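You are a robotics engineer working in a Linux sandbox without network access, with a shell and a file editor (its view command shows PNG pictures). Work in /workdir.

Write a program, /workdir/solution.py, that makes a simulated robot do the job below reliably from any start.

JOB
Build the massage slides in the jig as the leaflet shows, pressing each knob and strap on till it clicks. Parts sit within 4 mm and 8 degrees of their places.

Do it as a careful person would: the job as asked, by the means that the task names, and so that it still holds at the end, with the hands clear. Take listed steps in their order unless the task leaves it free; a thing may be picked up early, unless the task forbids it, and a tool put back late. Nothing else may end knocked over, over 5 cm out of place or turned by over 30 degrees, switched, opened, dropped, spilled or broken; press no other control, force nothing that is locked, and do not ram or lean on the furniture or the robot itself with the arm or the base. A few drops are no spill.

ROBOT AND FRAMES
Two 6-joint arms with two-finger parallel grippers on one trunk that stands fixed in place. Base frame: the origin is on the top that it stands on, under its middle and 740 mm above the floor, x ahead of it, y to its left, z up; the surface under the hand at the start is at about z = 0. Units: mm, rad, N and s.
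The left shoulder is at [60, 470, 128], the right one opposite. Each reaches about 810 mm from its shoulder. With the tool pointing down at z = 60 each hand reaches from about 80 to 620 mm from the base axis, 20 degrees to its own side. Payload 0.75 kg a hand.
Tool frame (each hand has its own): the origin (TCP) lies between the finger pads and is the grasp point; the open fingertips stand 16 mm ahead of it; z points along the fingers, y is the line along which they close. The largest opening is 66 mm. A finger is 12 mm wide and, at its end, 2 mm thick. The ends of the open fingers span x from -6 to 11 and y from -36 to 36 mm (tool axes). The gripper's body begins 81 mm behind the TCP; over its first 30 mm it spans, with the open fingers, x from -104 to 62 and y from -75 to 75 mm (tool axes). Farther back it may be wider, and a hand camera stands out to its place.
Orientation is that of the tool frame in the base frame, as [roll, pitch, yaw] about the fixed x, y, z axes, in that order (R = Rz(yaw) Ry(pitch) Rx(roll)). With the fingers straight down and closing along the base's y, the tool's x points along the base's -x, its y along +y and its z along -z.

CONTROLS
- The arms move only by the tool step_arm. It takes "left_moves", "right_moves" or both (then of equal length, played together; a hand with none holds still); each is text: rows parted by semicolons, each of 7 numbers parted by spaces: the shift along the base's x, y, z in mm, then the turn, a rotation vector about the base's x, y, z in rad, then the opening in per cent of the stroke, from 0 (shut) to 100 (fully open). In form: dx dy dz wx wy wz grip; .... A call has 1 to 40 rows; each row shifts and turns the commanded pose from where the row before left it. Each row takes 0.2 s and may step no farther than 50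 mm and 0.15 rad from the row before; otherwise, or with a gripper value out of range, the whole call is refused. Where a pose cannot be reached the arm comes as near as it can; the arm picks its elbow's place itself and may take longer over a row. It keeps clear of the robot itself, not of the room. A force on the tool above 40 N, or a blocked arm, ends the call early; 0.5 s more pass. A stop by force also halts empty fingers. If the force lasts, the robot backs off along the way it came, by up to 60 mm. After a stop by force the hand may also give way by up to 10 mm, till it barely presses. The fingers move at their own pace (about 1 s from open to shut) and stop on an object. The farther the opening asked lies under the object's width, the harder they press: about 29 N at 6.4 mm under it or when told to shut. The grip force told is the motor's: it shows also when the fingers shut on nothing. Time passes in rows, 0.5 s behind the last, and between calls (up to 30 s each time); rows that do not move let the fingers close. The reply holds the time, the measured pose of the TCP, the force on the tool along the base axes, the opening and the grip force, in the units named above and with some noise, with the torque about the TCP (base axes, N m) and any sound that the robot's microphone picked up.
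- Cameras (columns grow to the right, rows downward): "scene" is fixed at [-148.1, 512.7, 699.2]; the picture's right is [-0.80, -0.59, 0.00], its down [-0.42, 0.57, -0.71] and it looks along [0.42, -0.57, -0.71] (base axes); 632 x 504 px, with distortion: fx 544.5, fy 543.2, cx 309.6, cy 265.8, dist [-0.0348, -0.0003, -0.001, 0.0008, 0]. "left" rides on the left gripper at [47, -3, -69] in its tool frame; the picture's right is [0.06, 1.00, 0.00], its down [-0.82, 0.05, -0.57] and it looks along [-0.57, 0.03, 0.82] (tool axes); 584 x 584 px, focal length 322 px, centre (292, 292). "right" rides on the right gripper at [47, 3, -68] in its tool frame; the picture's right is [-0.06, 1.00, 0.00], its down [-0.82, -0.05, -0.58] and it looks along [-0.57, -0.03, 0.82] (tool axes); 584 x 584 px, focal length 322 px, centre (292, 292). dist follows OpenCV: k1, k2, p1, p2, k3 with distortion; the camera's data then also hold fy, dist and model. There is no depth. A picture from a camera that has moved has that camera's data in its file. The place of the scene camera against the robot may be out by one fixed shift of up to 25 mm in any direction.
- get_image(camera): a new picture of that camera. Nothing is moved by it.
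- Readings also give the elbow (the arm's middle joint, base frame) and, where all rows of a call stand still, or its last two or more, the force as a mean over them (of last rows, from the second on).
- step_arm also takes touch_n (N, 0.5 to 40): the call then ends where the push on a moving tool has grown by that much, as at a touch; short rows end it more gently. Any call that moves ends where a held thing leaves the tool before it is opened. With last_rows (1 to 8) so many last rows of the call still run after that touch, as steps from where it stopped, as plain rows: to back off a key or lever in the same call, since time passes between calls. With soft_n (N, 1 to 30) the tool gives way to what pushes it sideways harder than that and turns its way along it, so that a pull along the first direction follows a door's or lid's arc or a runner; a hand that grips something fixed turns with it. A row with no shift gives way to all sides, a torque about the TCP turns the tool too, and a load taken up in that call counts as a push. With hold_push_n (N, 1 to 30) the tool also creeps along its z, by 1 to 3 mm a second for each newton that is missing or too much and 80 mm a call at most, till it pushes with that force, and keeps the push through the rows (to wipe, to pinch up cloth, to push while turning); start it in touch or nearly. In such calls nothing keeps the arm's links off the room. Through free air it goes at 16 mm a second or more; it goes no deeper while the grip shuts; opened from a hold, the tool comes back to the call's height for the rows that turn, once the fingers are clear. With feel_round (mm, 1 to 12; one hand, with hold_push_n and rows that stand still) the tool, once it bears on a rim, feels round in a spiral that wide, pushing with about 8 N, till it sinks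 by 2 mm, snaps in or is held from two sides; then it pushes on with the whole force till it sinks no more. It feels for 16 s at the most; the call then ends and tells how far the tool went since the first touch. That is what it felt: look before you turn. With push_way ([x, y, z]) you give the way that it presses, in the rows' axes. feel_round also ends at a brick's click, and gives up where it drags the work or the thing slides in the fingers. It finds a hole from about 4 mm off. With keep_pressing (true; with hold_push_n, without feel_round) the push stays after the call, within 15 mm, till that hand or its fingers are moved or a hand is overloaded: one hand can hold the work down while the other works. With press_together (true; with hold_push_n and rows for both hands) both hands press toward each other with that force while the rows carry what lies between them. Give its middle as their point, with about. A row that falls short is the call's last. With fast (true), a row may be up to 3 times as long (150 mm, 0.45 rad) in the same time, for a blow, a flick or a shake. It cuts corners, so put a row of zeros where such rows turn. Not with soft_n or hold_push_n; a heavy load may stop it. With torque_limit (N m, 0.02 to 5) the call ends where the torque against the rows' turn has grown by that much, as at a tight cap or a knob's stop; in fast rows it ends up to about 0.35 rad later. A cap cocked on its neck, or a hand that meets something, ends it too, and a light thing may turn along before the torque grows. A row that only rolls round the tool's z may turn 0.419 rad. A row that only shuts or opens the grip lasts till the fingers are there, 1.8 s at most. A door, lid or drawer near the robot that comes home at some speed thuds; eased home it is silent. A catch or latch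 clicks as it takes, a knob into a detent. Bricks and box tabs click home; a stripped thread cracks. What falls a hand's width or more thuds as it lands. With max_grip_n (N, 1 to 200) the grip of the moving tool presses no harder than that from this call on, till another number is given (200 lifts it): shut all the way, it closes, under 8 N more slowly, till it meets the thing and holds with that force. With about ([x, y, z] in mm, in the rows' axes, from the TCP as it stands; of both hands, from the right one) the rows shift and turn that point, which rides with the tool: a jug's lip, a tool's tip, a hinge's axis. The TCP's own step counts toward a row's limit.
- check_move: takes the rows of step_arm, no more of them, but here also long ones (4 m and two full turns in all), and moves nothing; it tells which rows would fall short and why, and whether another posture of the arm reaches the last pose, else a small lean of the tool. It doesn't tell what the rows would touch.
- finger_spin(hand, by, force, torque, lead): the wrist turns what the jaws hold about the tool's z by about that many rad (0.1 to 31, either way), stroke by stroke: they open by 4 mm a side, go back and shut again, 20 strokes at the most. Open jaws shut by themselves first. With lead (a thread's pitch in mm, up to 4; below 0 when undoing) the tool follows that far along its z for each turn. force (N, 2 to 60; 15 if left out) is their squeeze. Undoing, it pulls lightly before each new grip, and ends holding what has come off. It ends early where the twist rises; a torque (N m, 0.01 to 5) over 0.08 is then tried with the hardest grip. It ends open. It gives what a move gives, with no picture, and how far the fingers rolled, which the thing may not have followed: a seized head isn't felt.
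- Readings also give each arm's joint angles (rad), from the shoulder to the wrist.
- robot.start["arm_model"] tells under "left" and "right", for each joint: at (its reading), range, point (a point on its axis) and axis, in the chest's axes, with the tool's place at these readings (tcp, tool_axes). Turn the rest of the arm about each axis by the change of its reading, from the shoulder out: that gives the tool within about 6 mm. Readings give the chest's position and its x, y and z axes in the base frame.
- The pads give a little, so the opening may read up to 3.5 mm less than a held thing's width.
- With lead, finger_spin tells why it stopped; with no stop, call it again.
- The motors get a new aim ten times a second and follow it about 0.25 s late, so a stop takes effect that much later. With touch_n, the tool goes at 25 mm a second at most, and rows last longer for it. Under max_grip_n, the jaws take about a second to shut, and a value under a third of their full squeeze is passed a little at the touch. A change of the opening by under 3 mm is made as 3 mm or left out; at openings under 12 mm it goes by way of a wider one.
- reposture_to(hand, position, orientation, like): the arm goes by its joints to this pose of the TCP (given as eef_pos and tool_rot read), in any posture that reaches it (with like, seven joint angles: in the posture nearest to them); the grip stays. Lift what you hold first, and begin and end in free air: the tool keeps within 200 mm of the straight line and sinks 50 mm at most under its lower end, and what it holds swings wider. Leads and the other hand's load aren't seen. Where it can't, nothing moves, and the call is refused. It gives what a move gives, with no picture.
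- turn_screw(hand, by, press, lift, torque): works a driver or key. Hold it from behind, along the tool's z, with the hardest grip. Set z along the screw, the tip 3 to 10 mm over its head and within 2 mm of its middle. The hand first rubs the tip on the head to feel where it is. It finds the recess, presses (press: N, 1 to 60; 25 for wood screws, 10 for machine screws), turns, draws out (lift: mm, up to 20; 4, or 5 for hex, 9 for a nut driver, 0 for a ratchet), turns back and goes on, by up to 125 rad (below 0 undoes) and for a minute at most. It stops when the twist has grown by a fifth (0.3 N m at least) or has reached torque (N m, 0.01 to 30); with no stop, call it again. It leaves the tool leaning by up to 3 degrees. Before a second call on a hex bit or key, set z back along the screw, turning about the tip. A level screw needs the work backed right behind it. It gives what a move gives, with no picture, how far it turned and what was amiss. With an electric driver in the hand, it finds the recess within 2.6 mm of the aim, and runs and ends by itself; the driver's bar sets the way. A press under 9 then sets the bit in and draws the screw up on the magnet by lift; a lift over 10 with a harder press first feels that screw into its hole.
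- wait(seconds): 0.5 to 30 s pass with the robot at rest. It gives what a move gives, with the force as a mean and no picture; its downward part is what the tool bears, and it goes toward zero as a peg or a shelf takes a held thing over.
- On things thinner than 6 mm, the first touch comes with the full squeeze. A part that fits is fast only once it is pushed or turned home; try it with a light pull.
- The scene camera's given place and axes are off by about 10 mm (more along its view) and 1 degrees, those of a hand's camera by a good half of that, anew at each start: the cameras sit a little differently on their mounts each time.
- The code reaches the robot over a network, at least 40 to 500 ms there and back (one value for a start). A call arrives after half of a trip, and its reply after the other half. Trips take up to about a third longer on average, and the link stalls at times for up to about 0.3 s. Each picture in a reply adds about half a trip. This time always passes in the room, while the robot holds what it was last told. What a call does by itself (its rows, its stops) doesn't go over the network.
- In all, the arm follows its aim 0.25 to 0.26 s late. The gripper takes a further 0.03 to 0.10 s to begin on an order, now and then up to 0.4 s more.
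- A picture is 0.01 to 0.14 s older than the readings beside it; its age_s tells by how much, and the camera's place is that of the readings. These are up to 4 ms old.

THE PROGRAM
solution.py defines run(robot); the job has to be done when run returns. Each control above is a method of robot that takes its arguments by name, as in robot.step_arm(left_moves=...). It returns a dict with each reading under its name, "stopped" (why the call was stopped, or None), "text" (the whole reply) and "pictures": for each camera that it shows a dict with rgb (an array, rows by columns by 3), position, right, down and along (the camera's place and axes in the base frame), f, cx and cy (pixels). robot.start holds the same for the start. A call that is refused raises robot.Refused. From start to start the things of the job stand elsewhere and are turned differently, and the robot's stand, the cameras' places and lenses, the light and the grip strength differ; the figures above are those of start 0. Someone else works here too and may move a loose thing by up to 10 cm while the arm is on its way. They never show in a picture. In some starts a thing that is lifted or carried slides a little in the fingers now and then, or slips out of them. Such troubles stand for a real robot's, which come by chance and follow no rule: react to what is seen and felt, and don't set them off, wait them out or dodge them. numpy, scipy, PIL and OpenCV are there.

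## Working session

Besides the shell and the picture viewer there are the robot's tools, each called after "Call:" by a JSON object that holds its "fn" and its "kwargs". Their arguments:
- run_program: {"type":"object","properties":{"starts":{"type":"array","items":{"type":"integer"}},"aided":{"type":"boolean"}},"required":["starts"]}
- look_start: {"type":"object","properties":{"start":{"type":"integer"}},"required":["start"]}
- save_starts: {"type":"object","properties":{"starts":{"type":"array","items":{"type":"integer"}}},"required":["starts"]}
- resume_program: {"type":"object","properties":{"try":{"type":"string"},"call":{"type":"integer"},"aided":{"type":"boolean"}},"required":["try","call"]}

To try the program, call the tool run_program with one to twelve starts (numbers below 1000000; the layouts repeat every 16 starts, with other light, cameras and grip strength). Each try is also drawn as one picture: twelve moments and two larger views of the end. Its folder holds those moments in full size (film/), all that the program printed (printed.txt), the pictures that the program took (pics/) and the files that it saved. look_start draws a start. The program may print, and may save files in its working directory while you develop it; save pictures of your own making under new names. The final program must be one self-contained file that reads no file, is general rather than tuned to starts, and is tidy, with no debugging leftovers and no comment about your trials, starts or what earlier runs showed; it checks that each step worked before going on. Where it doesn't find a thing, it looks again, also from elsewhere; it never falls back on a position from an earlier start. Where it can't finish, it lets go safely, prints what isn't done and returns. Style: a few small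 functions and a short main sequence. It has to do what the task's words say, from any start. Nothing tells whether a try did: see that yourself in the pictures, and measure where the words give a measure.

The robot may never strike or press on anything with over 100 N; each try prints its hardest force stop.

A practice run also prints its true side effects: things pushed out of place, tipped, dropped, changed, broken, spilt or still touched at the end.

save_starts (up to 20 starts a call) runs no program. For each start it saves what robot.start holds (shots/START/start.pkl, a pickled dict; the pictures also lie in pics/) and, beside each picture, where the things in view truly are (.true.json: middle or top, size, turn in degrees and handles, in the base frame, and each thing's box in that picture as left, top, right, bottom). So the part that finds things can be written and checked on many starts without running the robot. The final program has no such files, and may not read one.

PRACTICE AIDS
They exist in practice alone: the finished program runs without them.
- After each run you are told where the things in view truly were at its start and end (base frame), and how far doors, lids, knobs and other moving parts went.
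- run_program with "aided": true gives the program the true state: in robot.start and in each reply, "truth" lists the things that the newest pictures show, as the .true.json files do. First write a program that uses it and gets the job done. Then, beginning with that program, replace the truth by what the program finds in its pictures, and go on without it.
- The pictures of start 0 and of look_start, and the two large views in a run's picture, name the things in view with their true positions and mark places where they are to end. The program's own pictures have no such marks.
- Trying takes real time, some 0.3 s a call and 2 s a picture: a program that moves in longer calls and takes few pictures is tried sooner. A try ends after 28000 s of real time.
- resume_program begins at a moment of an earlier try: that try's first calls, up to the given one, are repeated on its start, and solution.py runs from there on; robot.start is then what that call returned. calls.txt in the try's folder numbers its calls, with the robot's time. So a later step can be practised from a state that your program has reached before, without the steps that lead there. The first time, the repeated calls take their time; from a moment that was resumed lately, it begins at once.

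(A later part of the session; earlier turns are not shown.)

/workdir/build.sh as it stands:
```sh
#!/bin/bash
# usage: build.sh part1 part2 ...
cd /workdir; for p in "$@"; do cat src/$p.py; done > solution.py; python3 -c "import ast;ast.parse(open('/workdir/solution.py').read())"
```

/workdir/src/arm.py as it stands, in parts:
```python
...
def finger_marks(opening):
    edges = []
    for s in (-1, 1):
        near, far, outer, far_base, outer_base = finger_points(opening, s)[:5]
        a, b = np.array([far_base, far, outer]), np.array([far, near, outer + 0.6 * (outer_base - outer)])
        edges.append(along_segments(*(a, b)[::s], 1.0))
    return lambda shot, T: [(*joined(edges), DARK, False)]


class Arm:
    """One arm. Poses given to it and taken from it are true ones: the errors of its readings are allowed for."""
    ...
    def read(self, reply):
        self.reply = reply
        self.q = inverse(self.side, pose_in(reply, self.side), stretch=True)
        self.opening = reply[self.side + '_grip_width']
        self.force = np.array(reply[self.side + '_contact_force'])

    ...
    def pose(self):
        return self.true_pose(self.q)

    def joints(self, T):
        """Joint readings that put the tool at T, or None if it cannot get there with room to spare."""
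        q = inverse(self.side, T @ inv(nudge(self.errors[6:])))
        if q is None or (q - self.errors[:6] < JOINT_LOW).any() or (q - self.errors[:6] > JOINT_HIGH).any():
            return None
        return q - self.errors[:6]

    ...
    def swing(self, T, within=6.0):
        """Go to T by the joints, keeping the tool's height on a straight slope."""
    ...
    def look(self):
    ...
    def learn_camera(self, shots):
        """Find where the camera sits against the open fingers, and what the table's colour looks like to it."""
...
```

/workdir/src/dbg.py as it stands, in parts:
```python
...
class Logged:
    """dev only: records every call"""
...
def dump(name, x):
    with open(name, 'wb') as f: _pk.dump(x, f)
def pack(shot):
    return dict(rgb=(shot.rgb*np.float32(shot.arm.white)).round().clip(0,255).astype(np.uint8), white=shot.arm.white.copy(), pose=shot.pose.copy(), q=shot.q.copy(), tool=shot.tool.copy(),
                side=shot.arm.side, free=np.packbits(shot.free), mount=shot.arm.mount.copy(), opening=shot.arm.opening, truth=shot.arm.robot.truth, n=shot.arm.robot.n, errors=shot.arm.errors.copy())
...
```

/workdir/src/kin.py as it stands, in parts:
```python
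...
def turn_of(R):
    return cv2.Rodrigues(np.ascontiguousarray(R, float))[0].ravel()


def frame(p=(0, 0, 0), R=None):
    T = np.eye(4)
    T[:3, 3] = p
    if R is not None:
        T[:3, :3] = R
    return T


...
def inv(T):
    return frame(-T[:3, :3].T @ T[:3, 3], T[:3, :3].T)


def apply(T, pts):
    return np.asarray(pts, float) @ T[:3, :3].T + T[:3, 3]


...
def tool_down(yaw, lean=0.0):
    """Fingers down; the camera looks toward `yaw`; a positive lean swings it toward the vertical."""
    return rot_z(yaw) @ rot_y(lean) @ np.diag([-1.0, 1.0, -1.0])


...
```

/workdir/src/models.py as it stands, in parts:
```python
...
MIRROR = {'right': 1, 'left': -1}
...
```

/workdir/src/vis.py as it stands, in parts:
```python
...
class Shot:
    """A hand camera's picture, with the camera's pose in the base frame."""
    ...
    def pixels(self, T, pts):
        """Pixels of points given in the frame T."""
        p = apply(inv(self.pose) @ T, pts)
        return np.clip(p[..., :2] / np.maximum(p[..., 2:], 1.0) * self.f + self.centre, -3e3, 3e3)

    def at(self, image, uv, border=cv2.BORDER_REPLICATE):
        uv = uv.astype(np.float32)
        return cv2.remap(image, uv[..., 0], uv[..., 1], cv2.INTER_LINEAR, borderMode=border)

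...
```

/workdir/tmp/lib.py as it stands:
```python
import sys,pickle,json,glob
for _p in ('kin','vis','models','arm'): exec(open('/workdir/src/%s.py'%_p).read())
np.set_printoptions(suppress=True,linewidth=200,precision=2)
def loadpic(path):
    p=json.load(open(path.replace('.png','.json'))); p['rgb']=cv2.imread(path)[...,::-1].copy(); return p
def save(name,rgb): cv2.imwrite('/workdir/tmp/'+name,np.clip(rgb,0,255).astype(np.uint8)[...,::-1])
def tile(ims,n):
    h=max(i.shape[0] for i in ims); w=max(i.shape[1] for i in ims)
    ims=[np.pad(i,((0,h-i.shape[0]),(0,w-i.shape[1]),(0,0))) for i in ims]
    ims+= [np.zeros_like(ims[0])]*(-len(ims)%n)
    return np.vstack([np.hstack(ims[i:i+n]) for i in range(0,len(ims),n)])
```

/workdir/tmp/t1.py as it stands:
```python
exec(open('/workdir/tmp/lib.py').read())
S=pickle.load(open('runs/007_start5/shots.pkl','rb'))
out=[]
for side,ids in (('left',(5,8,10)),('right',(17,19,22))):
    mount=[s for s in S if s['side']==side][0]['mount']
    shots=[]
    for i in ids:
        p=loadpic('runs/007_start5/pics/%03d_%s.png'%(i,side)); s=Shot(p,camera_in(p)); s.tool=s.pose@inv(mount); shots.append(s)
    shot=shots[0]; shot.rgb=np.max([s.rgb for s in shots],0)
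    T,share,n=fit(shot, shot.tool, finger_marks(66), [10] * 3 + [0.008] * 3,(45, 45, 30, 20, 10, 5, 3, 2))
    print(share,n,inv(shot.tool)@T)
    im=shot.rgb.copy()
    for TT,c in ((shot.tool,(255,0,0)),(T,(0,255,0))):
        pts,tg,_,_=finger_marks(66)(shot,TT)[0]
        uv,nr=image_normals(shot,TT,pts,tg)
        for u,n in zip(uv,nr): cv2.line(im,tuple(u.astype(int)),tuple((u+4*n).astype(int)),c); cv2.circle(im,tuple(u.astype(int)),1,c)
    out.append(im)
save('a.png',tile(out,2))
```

View /workdir/tmp/a.png

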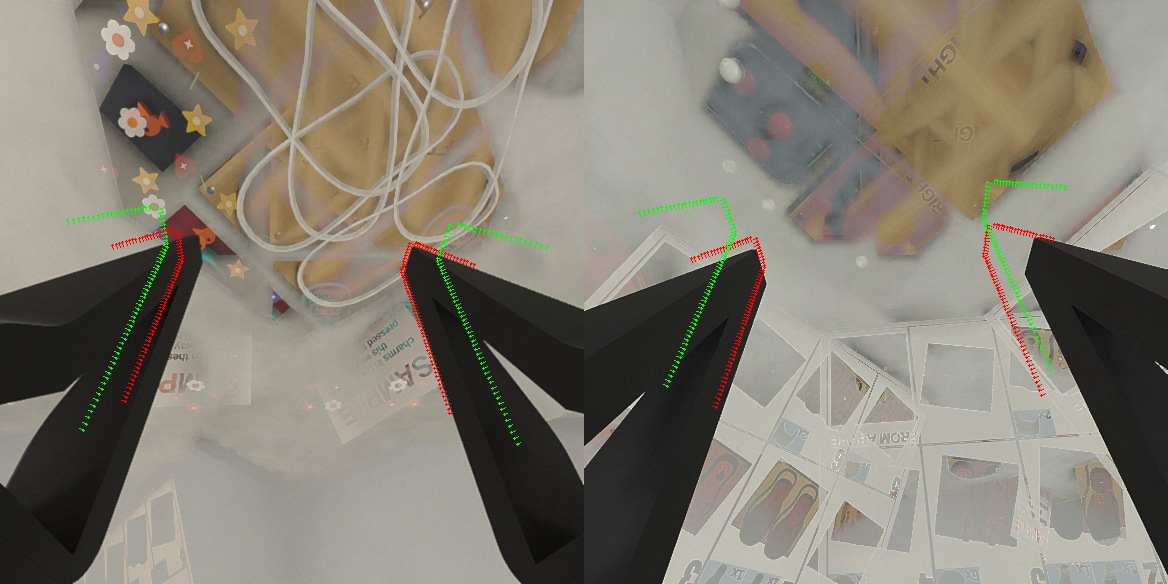

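```bash
cd /workdir && sed -i 's/edges.append(along_segments(\*(a, b)\[::s\], 1.0))/edges.append(along_segments(*(b, a)[::s], 1.0))/' src/arm.py && python3 tmp/t1.py
```

```text
1.0 148 [[ 1.   -0.    0.   -4.43]
 [ 0.    1.   -0.    3.81]
 [-0.    0.    1.    6.69]
 [ 0.    0.    0.    1.  ]]
0.9459459459459459 140 [[  1.    -0.01  -0.     3.41]
 [  0.01   1.     0.01   5.25]
 [  0.    -0.01   1.   -15.11]
 [  0.     0.     0.     1.  ]]
```

View /workdir/tmp/a.png

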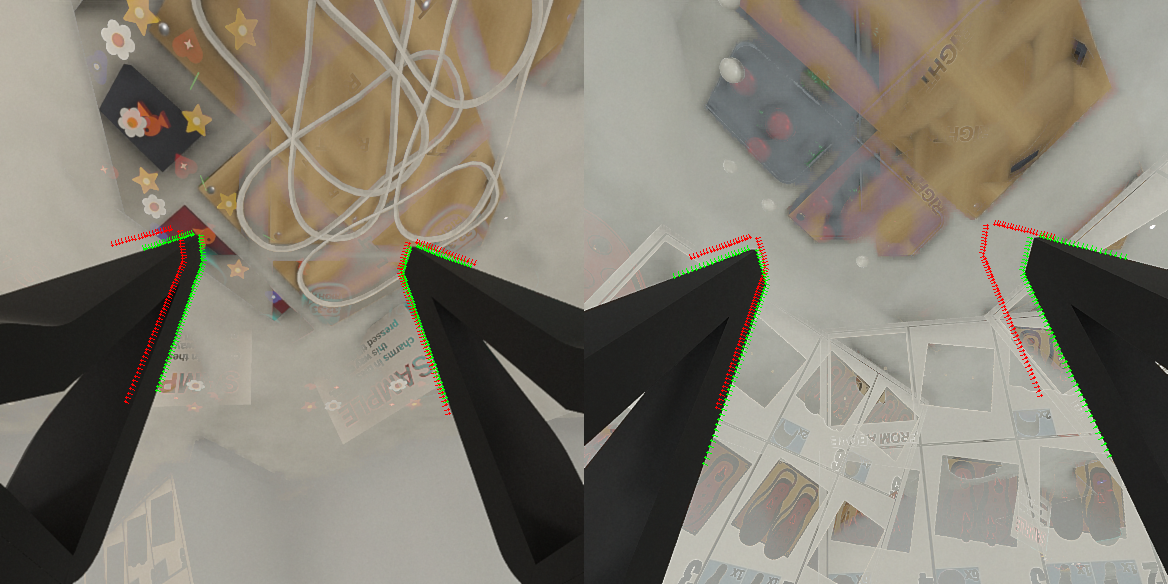

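```bash
cd /workdir && cat >> tmp/lib.py <<'EOF'
def unpack(d):
    s=Shot(dict(rgb=d['rgb'],f=322.1,cx=292.,cy=292.),d['pose'],d['white'])
    s.free=np.unpackbits(d['free']).reshape(584,584); s.tool=d['tool']; s.q=d['q']; s.side=d['side']; s.truth=d['truth']; s.mount=d['mount']; s.n=d['n']; s.opening=d['opening']; s.errors=d['errors']
    return s
def mosaic(shots,xr=(-50,800),yr=(-900,900),s=0.8,z=5):
    xs=np.arange(xr[1],xr[0],-1/s); ys=np.arange(yr[1],yr[0],-1/s)
    Y,X=np.meshgrid(ys,xs); P=np.stack([X,Y,0*X+z],-1)
    out=np.zeros(X.shape+(3,)); best=np.full(X.shape,1e9)
    for sh in shots:
        uv=sh.pixels(np.eye(4),P); ok=sh.at(sh.free,uv,cv2.BORDER_CONSTANT)>0
        d=np.linalg.norm(P-sh.pose[:3,3],axis=-1); ok&=(d<best)&(apply(inv(sh.pose),P)[...,2]>10)
        out[ok]=sh.at(sh.rgb,uv)[ok]; best[ok]=d[ok]
    return out
EOF
cat > tmp/t2.py <<'EOF'
exec(open('/workdir/tmp/lib.py').read())
S=[unpack(d) for d in pickle.load(open('runs/007_start5/shots.pkl','rb'))]
save('a.png',mosaic(S)); save('b.png',tile([cv2.resize(s.rgb,None,fx=.7,fy=.7) for s in S],4))
EOF
python3 tmp/t2.py
```

```text
(no output)
```

View /workdir/tmp/a.png

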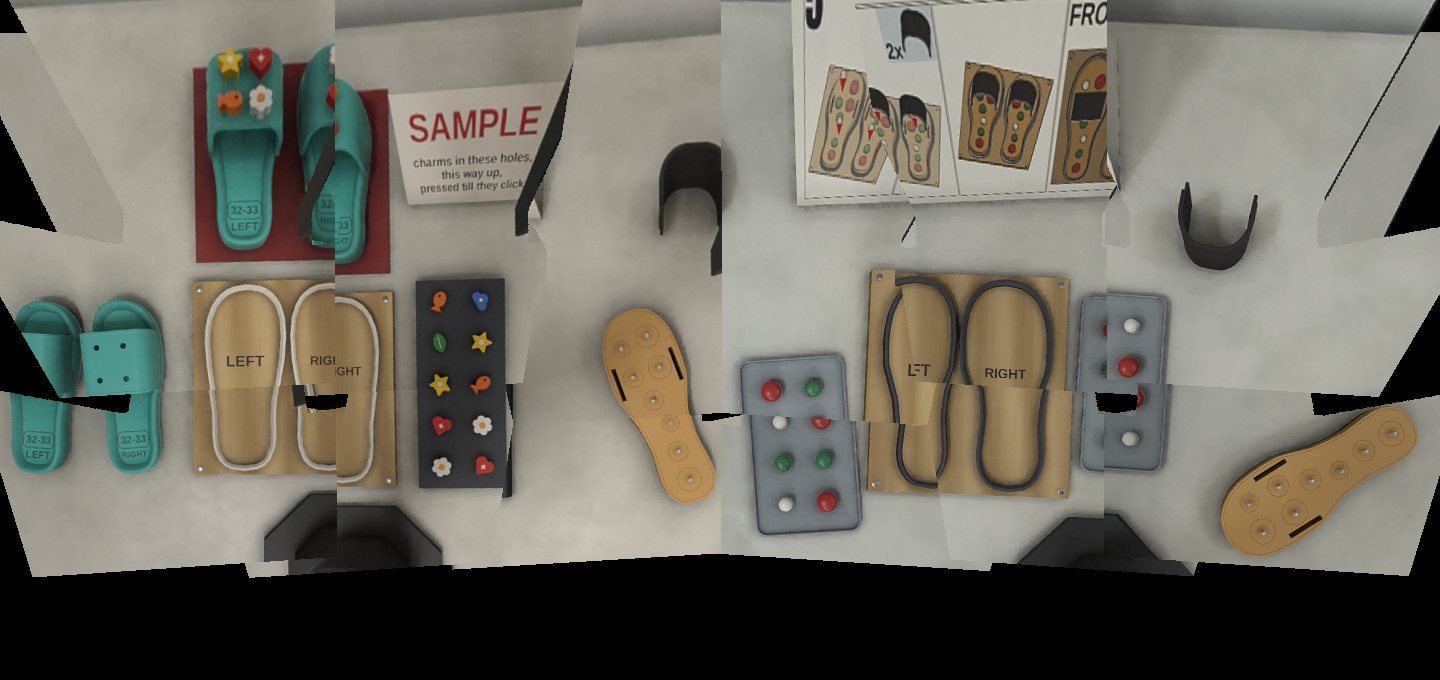

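View /workdir/tmp/b.png

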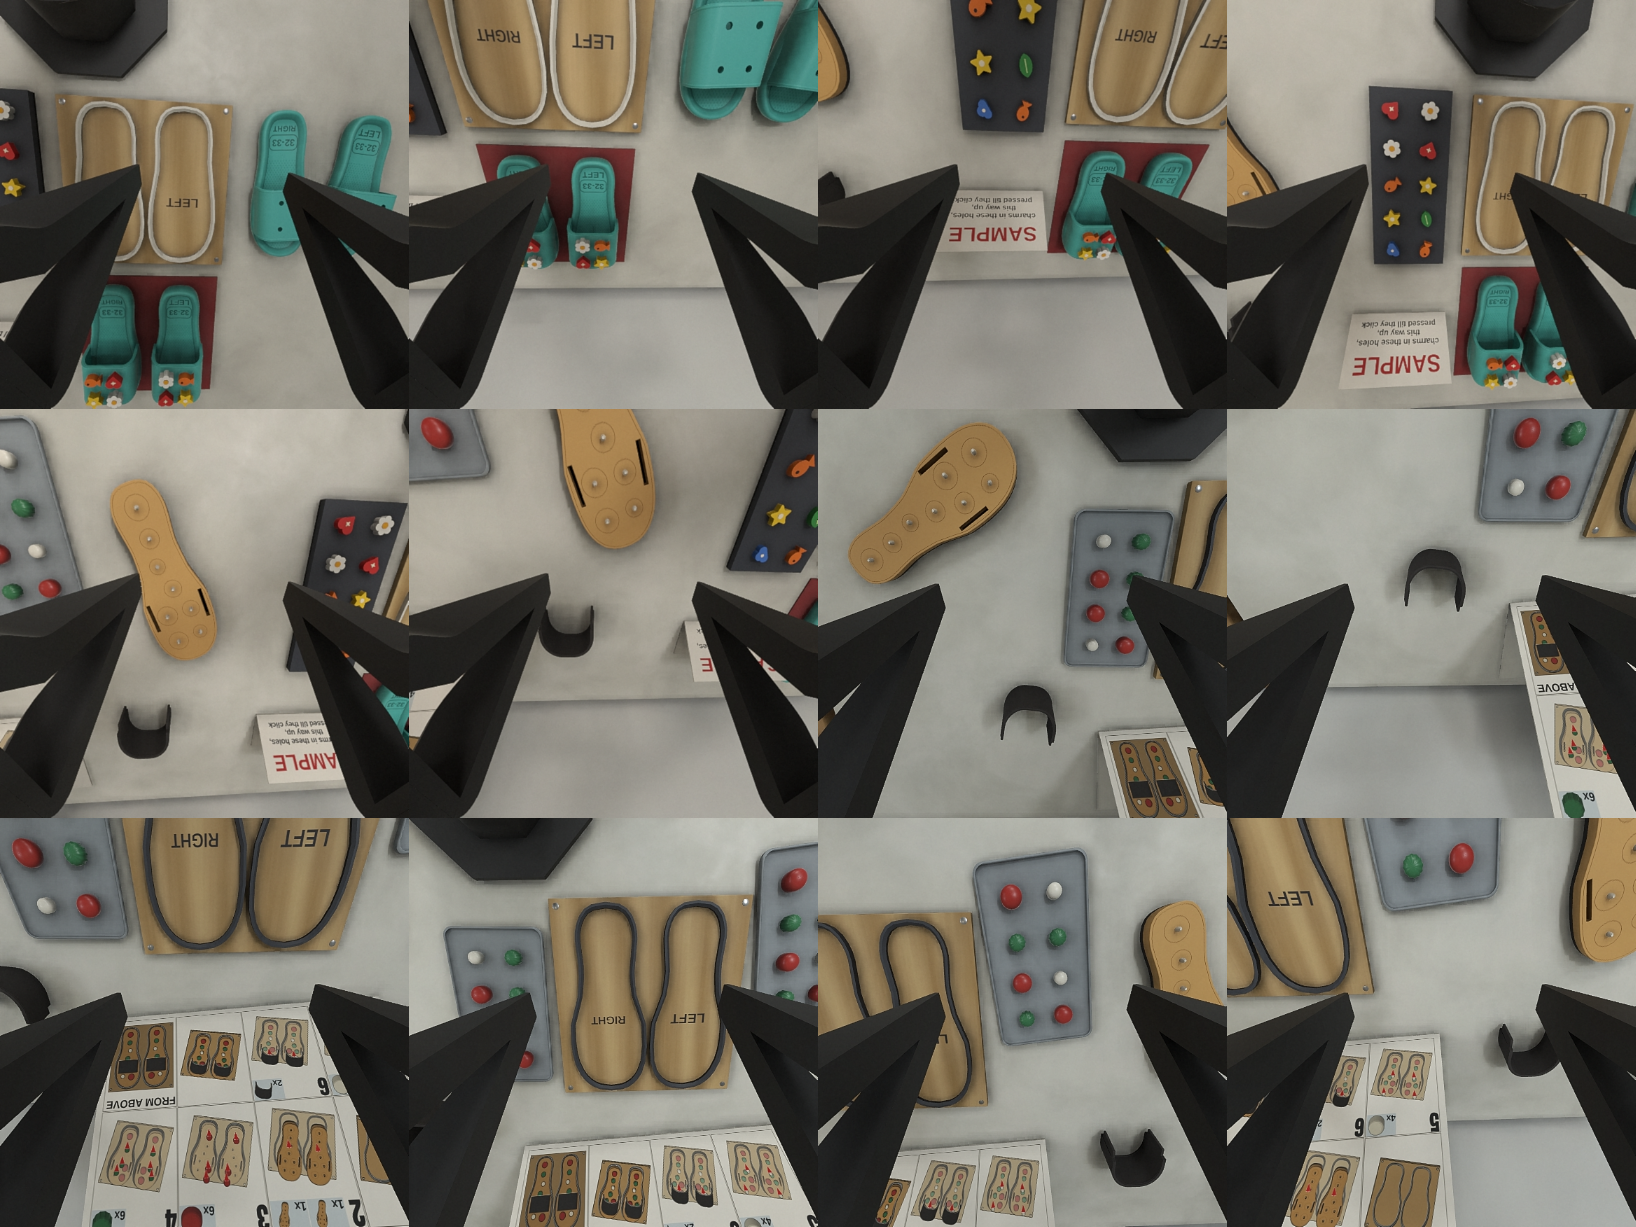

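```bash
cd /workdir && rm tmp/jig_ba.pkl tmp/sole_ba.pkl && cat > src/exp2.py <<'EOF'


def run(robot):
    robot = Logged(robot); rad = np.radians
    arms = {s: Arm(robot, s) for s in ('left', 'right')}
    shots = []
    for a in arms.values():
        a.swing(frame([300, -MIRROR[a.side] * 600, 330], tool_down(0)))
    for a in arms.values():
        sg = -MIRROR[a.side]
        mine = []
        for x, y, z, lean in ((170, 690, 330, 0), (300, 660, 330, 0), (400, 620, 330, -12), (400, 200, 330, -12), (300, 170, 330, 0), (170, 200, 330, 0), (260, 420, 330, 0)):
            T = frame([x, sg * y, z], tool_down(0, rad(lean)))
            if a.joints(T) is None: print('skip', x, y); continue
            a.swing(T); mine.append(a.look())
        ps = [pack(s) for s in mine]
        ok = a.learn_camera(mine)
        print(a.side, ok, (inv(a.stated_mount) @ a.mount)[:3, 3], np.degrees(turn_of((inv(a.stated_mount) @ a.mount)[:3, :3])), a.white)
        a.swing(frame([300, sg * 600, 330], tool_down(0)))
        last = pack(a.look())
        for p in ps: p.update(white=last['white'], free=last['free'], mount=last['mount'], pose=p['tool'] @ a.mount)
        shots += ps
    dump('shots.pkl', shots)
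EOF
./build.sh kin vis models arm dbg exp2
```

```text
(no output)
```

Call:
{"fn": "run_program", "kwargs": {"starts": [0,1,2,3], "aided": true}}

```text
start 0: the program ran to its end; ended at 127 s after 41 calls; force stops 0; side effects: none; picture: runs/008_start0/film.png
truly, at the start (base frame, mm): left-foot massage sole middle [277.0, 312.0, 15.0], turned 94.0 degrees; right-foot massage sole middle [358.0, -502.0, 15.0], turned 77.0 degrees; large red knob middle [299.0, 129.0, 12.0], turned -99.0 degrees; ribbed green knob middle [347.0, 121.0, 11.0], turned -99.0 degrees; small white knob middle [307.0, 176.0, 11.0], turned -99.0 degrees; ribbed green knob middle [260.0, 184.0, 11.0], turned -99.0 degrees; large red knob middle [205.0, 144.0, 12.0], turned -99.0 degrees; ribbed green knob middle [252.0, 137.0, 11.0], turned -99.0 degrees; large red knob middle [354.0, 168.0, 12.0], turned -99.0 degrees; small white knob middle [212.0, 192.0, 11.0], turned -99.0 degrees; sandal strap middle [606.0, 232.0, 26.0], turned 15.0 degrees; large red knob middle [313.0, -344.0, 12.0], turned -103.0 degrees; ribbed green knob middle [231.0, -275.0, 11.0], turned -103.0 degrees; small white knob middle [220.0, -321.0, 11.0], turned -103.0 degrees; ribbed green knob middle [277.0, -286.0, 11.0], turned -103.0 degrees; large red knob middle [266.0, -333.0, 12.0], turned -103.0 degrees
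truly, at the end (base frame, mm): left-foot massage sole middle [277.0, 312.0, 15.0], turned 94.0 degrees; right-foot massage sole middle [358.0, -502.0, 15.0], turned 77.0 degrees; large red knob middle [299.0, 129.0, 12.0], turned -99.0 degrees; ribbed green knob middle [347.0, 121.0, 11.0], turned -99.0 degrees; small white knob middle [307.0, 176.0, 11.0], turned -99.0 degrees; ribbed green knob middle [260.0, 184.0, 11.0], turned -99.0 degrees; large red knob middle [205.0, 144.0, 12.0], turned -99.0 degrees; ribbed green knob middle [252.0, 137.0, 11.0], turned -99.0 degrees; large red knob middle [354.0, 168.0, 12.0], turned -99.0 degrees; small white knob middle [212.0, 192.0, 11.0], turned -99.0 degrees; sandal strap middle [606.0, 232.0, 26.0], turned 15.0 degrees; large red knob middle [313.0, -344.0, 12.0], turned -103.0 degrees; ribbed green knob middle [231.0, -275.0, 11.0], turned -103.0 degrees; small white knob middle [220.0, -321.0, 11.0], turned -103.0 degrees; ribbed green knob middle [277.0, -286.0, 11.0], turned -103.0 degrees; large red knob middle [266.0, -333.0, 12.0], turned -103.0 degrees
left True [ 1.96 -3.07 -2.9 ] [-0.09  0.46 -0.36] [1.26 1.17 1.04]
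right True [ 2.67  1.6  -9.03] [ 0.06  0.22 -0.16] [1.12 1.07 0.97]

start 1: the program ran to its end; ended at 134 s after 41 calls; force stops 0; side effects: none; picture: runs/008_start1/film.png
truly, at the start (base frame, mm): left-foot massage sole middle [266.0, 386.0, 15.0], turned -58.0 degrees; right-foot massage sole middle [249.0, -486.0, 15.0], turned 162.0 degrees; large red knob middle [245.0, 142.0, 12.0], turned -77.0 degrees; ribbed green knob middle [292.0, 153.0, 11.0], turned -77.0 degrees; small white knob middle [235.0, 189.0, 11.0], turned -77.0 degrees; ribbed green knob middle [188.0, 179.0, 11.0], turned -77.0 degrees; large red knob middle [152.0, 121.0, 12.0], turned -77.0 degrees; ribbed green knob middle [199.0, 132.0, 11.0], turned -77.0 degrees; large red knob middle [282.0, 200.0, 12.0], turned -77.0 degrees; small white knob middle [141.0, 168.0, 11.0], turned -77.0 degrees; sandal strap middle [567.0, 186.0, 26.0], turned 121.0 degrees; large red knob middle [312.0, -289.0, 12.0], turned -95.0 degrees; ribbed green knob middle [220.0, -232.0, 11.0], turned -95.0 degrees; small white knob middle [216.0, -280.0, 11.0], turned -95.0 degrees; ribbed green knob middle [268.0, -236.0, 11.0], turned -95.0 degrees; large red knob middle [264.0, -284.0, 12.0], turned -95.0 degrees
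truly, at the end (base frame, mm): left-foot massage sole middle [266.0, 386.0, 15.0], turned -58.0 degrees; right-foot massage sole middle [249.0, -486.0, 15.0], turned 162.0 degrees; large red knob middle [245.0, 142.0, 12.0], turned -77.0 degrees; ribbed green knob middle [292.0, 153.0, 11.0], turned -77.0 degrees; small white knob middle [235.0, 189.0, 11.0], turned -77.0 degrees; ribbed green knob middle [188.0, 179.0, 11.0], turned -77.0 degrees; large red knob middle [152.0, 121.0, 12.0], turned -77.0 degrees; ribbed green knob middle [199.0, 132.0, 11.0], turned -77.0 degrees; large red knob middle [282.0, 200.0, 12.0], turned -77.0 degrees; small white knob middle [141.0, 168.0, 11.0], turned -77.0 degrees; sandal strap middle [567.0, 186.0, 26.0], turned 121.0 degrees; large red knob middle [312.0, -289.0, 12.0], turned -95.0 degrees; ribbed green knob middle [220.0, -232.0, 11.0], turned -95.0 degrees; small white knob middle [216.0, -280.0, 11.0], turned -95.0 degrees; ribbed green knob middle [268.0, -236.0, 11.0], turned -95.0 degrees; large red knob middle [264.0, -284.0, 12.0], turned -95.0 degrees
left True [ 1.01 -1.   -1.1 ] [-0.17  0.21 -0.62] [0.98 0.96 0.91]
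right True [-2.5   4.8   8.84] [-0.12 -0.54  0.14] [1.01 1.01 0.99]

start 2: the program ran to its end; ended at 132 s after 41 calls; force stops 0; side effects: none; picture: runs/008_start2/film.png
truly, at the start (base frame, mm): left-foot massage sole middle [125.0, 228.0, 15.0], turned -100.0 degrees; right-foot massage sole middle [333.0, -581.0, 15.0], turned -84.0 degrees; large red knob middle [326.0, 44.0, 12.0], turned -92.0 degrees; ribbed green knob middle [374.0, 43.0, 11.0], turned -92.0 degrees; small white knob middle [327.0, 92.0, 11.0], turned -92.0 degrees; ribbed green knob middle [279.0, 94.0, 11.0], turned -92.0 degrees; large red knob middle [230.0, 47.0, 12.0], turned -92.0 degrees; ribbed green knob middle [278.0, 46.0, 11.0], turned -92.0 degrees; large red knob middle [375.0, 91.0, 12.0], turned -92.0 degrees; small white knob middle [231.0, 95.0, 11.0], turned -92.0 degrees; sandal strap middle [447.0, 292.0, 26.0], turned -124.0 degrees; large red knob middle [301.0, -387.0, 12.0], turned -86.0 degrees; ribbed green knob middle [202.0, -346.0, 11.0], turned -86.0 degrees; small white knob middle [205.0, -394.0, 11.0], turned -86.0 degrees; ribbed green knob middle [250.0, -343.0, 11.0], turned -86.0 degrees; large red knob middle [253.0, -391.0, 12.0], turned -86.0 degrees
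truly, at the end (base frame, mm): left-foot massage sole middle [125.0, 228.0, 15.0], turned -100.0 degrees; right-foot massage sole middle [333.0, -581.0, 15.0], turned -84.0 degrees; large red knob middle [326.0, 44.0, 12.0], turned -92.0 degrees; ribbed green knob middle [374.0, 43.0, 11.0], turned -92.0 degrees; small white knob middle [327.0, 92.0, 11.0], turned -92.0 degrees; ribbed green knob middle [279.0, 94.0, 11.0], turned -92.0 degrees; large red knob middle [230.0, 47.0, 12.0], turned -92.0 degrees; ribbed green knob middle [278.0, 46.0, 11.0], turned -92.0 degrees; large red knob middle [375.0, 91.0, 12.0], turned -92.0 degrees; small white knob middle [231.0, 95.0, 11.0], turned -92.0 degrees; sandal strap middle [447.0, 292.0, 26.0], turned -124.0 degrees; large red knob middle [301.0, -387.0, 12.0], turned -86.0 degrees; ribbed green knob middle [202.0, -346.0, 11.0], turned -86.0 degrees; small white knob middle [205.0, -394.0, 11.0], turned -86.0 degrees; ribbed green knob middle [250.0, -343.0, 11.0], turned -86.0 degrees; large red knob middle [253.0, -391.0, 12.0], turned -86.0 degrees
left True [0.74 2.98 4.69] [0.06 0.01 0.14] [0.99 0.99 0.92]
right True [-3.73  2.97  8.95] [-0.02  0.06  0.42] [1.08 1.04 0.98]

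start 3: the program ran to its end; ended at 118 s after 43 calls; force stops 0; side effects: none; picture: runs/008_start3/film.png
truly, at the start (base frame, mm): left-foot massage sole middle [203.0, 292.0, 15.0], turned -95.0 degrees; right-foot massage sole middle [431.0, -547.0, 15.0], turned 68.0 degrees; large red knob middle [206.0, 79.0, 12.0], turned -78.0 degrees; ribbed green knob middle [253.0, 89.0, 11.0], turned -78.0 degrees; small white knob middle [197.0, 126.0, 11.0], turned -78.0 degrees; ribbed green knob middle [150.0, 116.0, 11.0], turned -78.0 degrees; large red knob middle [112.0, 60.0, 12.0], turned -78.0 degrees; ribbed green knob middle [159.0, 69.0, 11.0], turned -78.0 degrees; large red knob middle [244.0, 136.0, 12.0], turned -78.0 degrees; small white knob middle [103.0, 107.0, 11.0], turned -78.0 degrees; sandal strap middle [553.0, 210.0, 26.0], turned 172.0 degrees; large red knob middle [292.0, -357.0, 12.0], turned -69.0 degrees; ribbed green knob middle [185.0, -347.0, 11.0], turned -69.0 degrees; small white knob middle [202.0, -392.0, 11.0], turned -69.0 degrees; ribbed green knob middle [230.0, -330.0, 11.0], turned -69.0 degrees; large red knob middle [247.0, -375.0, 12.0], turned -69.0 degrees
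truly, at the end (base frame, mm): left-foot massage sole middle [203.0, 292.0, 15.0], turned -95.0 degrees; right-foot massage sole middle [431.0, -547.0, 15.0], turned 68.0 degrees; large red knob middle [206.0, 79.0, 12.0], turned -78.0 degrees; ribbed green knob middle [253.0, 89.0, 11.0], turned -78.0 degrees; small white knob middle [197.0, 126.0, 11.0], turned -78.0 degrees; ribbed green knob middle [150.0, 116.0, 11.0], turned -78.0 degrees; large red knob middle [112.0, 60.0, 12.0], turned -78.0 degrees; ribbed green knob middle [159.0, 69.0, 11.0], turned -78.0 degrees; large red knob middle [244.0, 136.0, 12.0], turned -78.0 degrees; small white knob middle [103.0, 107.0, 11.0], turned -78.0 degrees; large red knob middle [292.0, -357.0, 12.0], turned -69.0 degrees; ribbed green knob middle [185.0, -347.0, 11.0], turned -69.0 degrees; small white knob middle [202.0, -392.0, 11.0], turned -69.0 degrees; ribbed green knob middle [230.0, -330.0, 11.0], turned -69.0 degrees; large red knob middle [247.0, -375.0, 12.0], turned -69.0 degrees; ribbed green knob middle [274.0, -313.0, 11.0], turned -69.0 degrees
left True [0.89 1.77 5.06] [0.01 0.27 0.08] [1.11 1.06 0.91]
right True [-4.41  3.81  3.98] [-0.25 -0.56  0.08] [1.22 1.13 0.97]
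```

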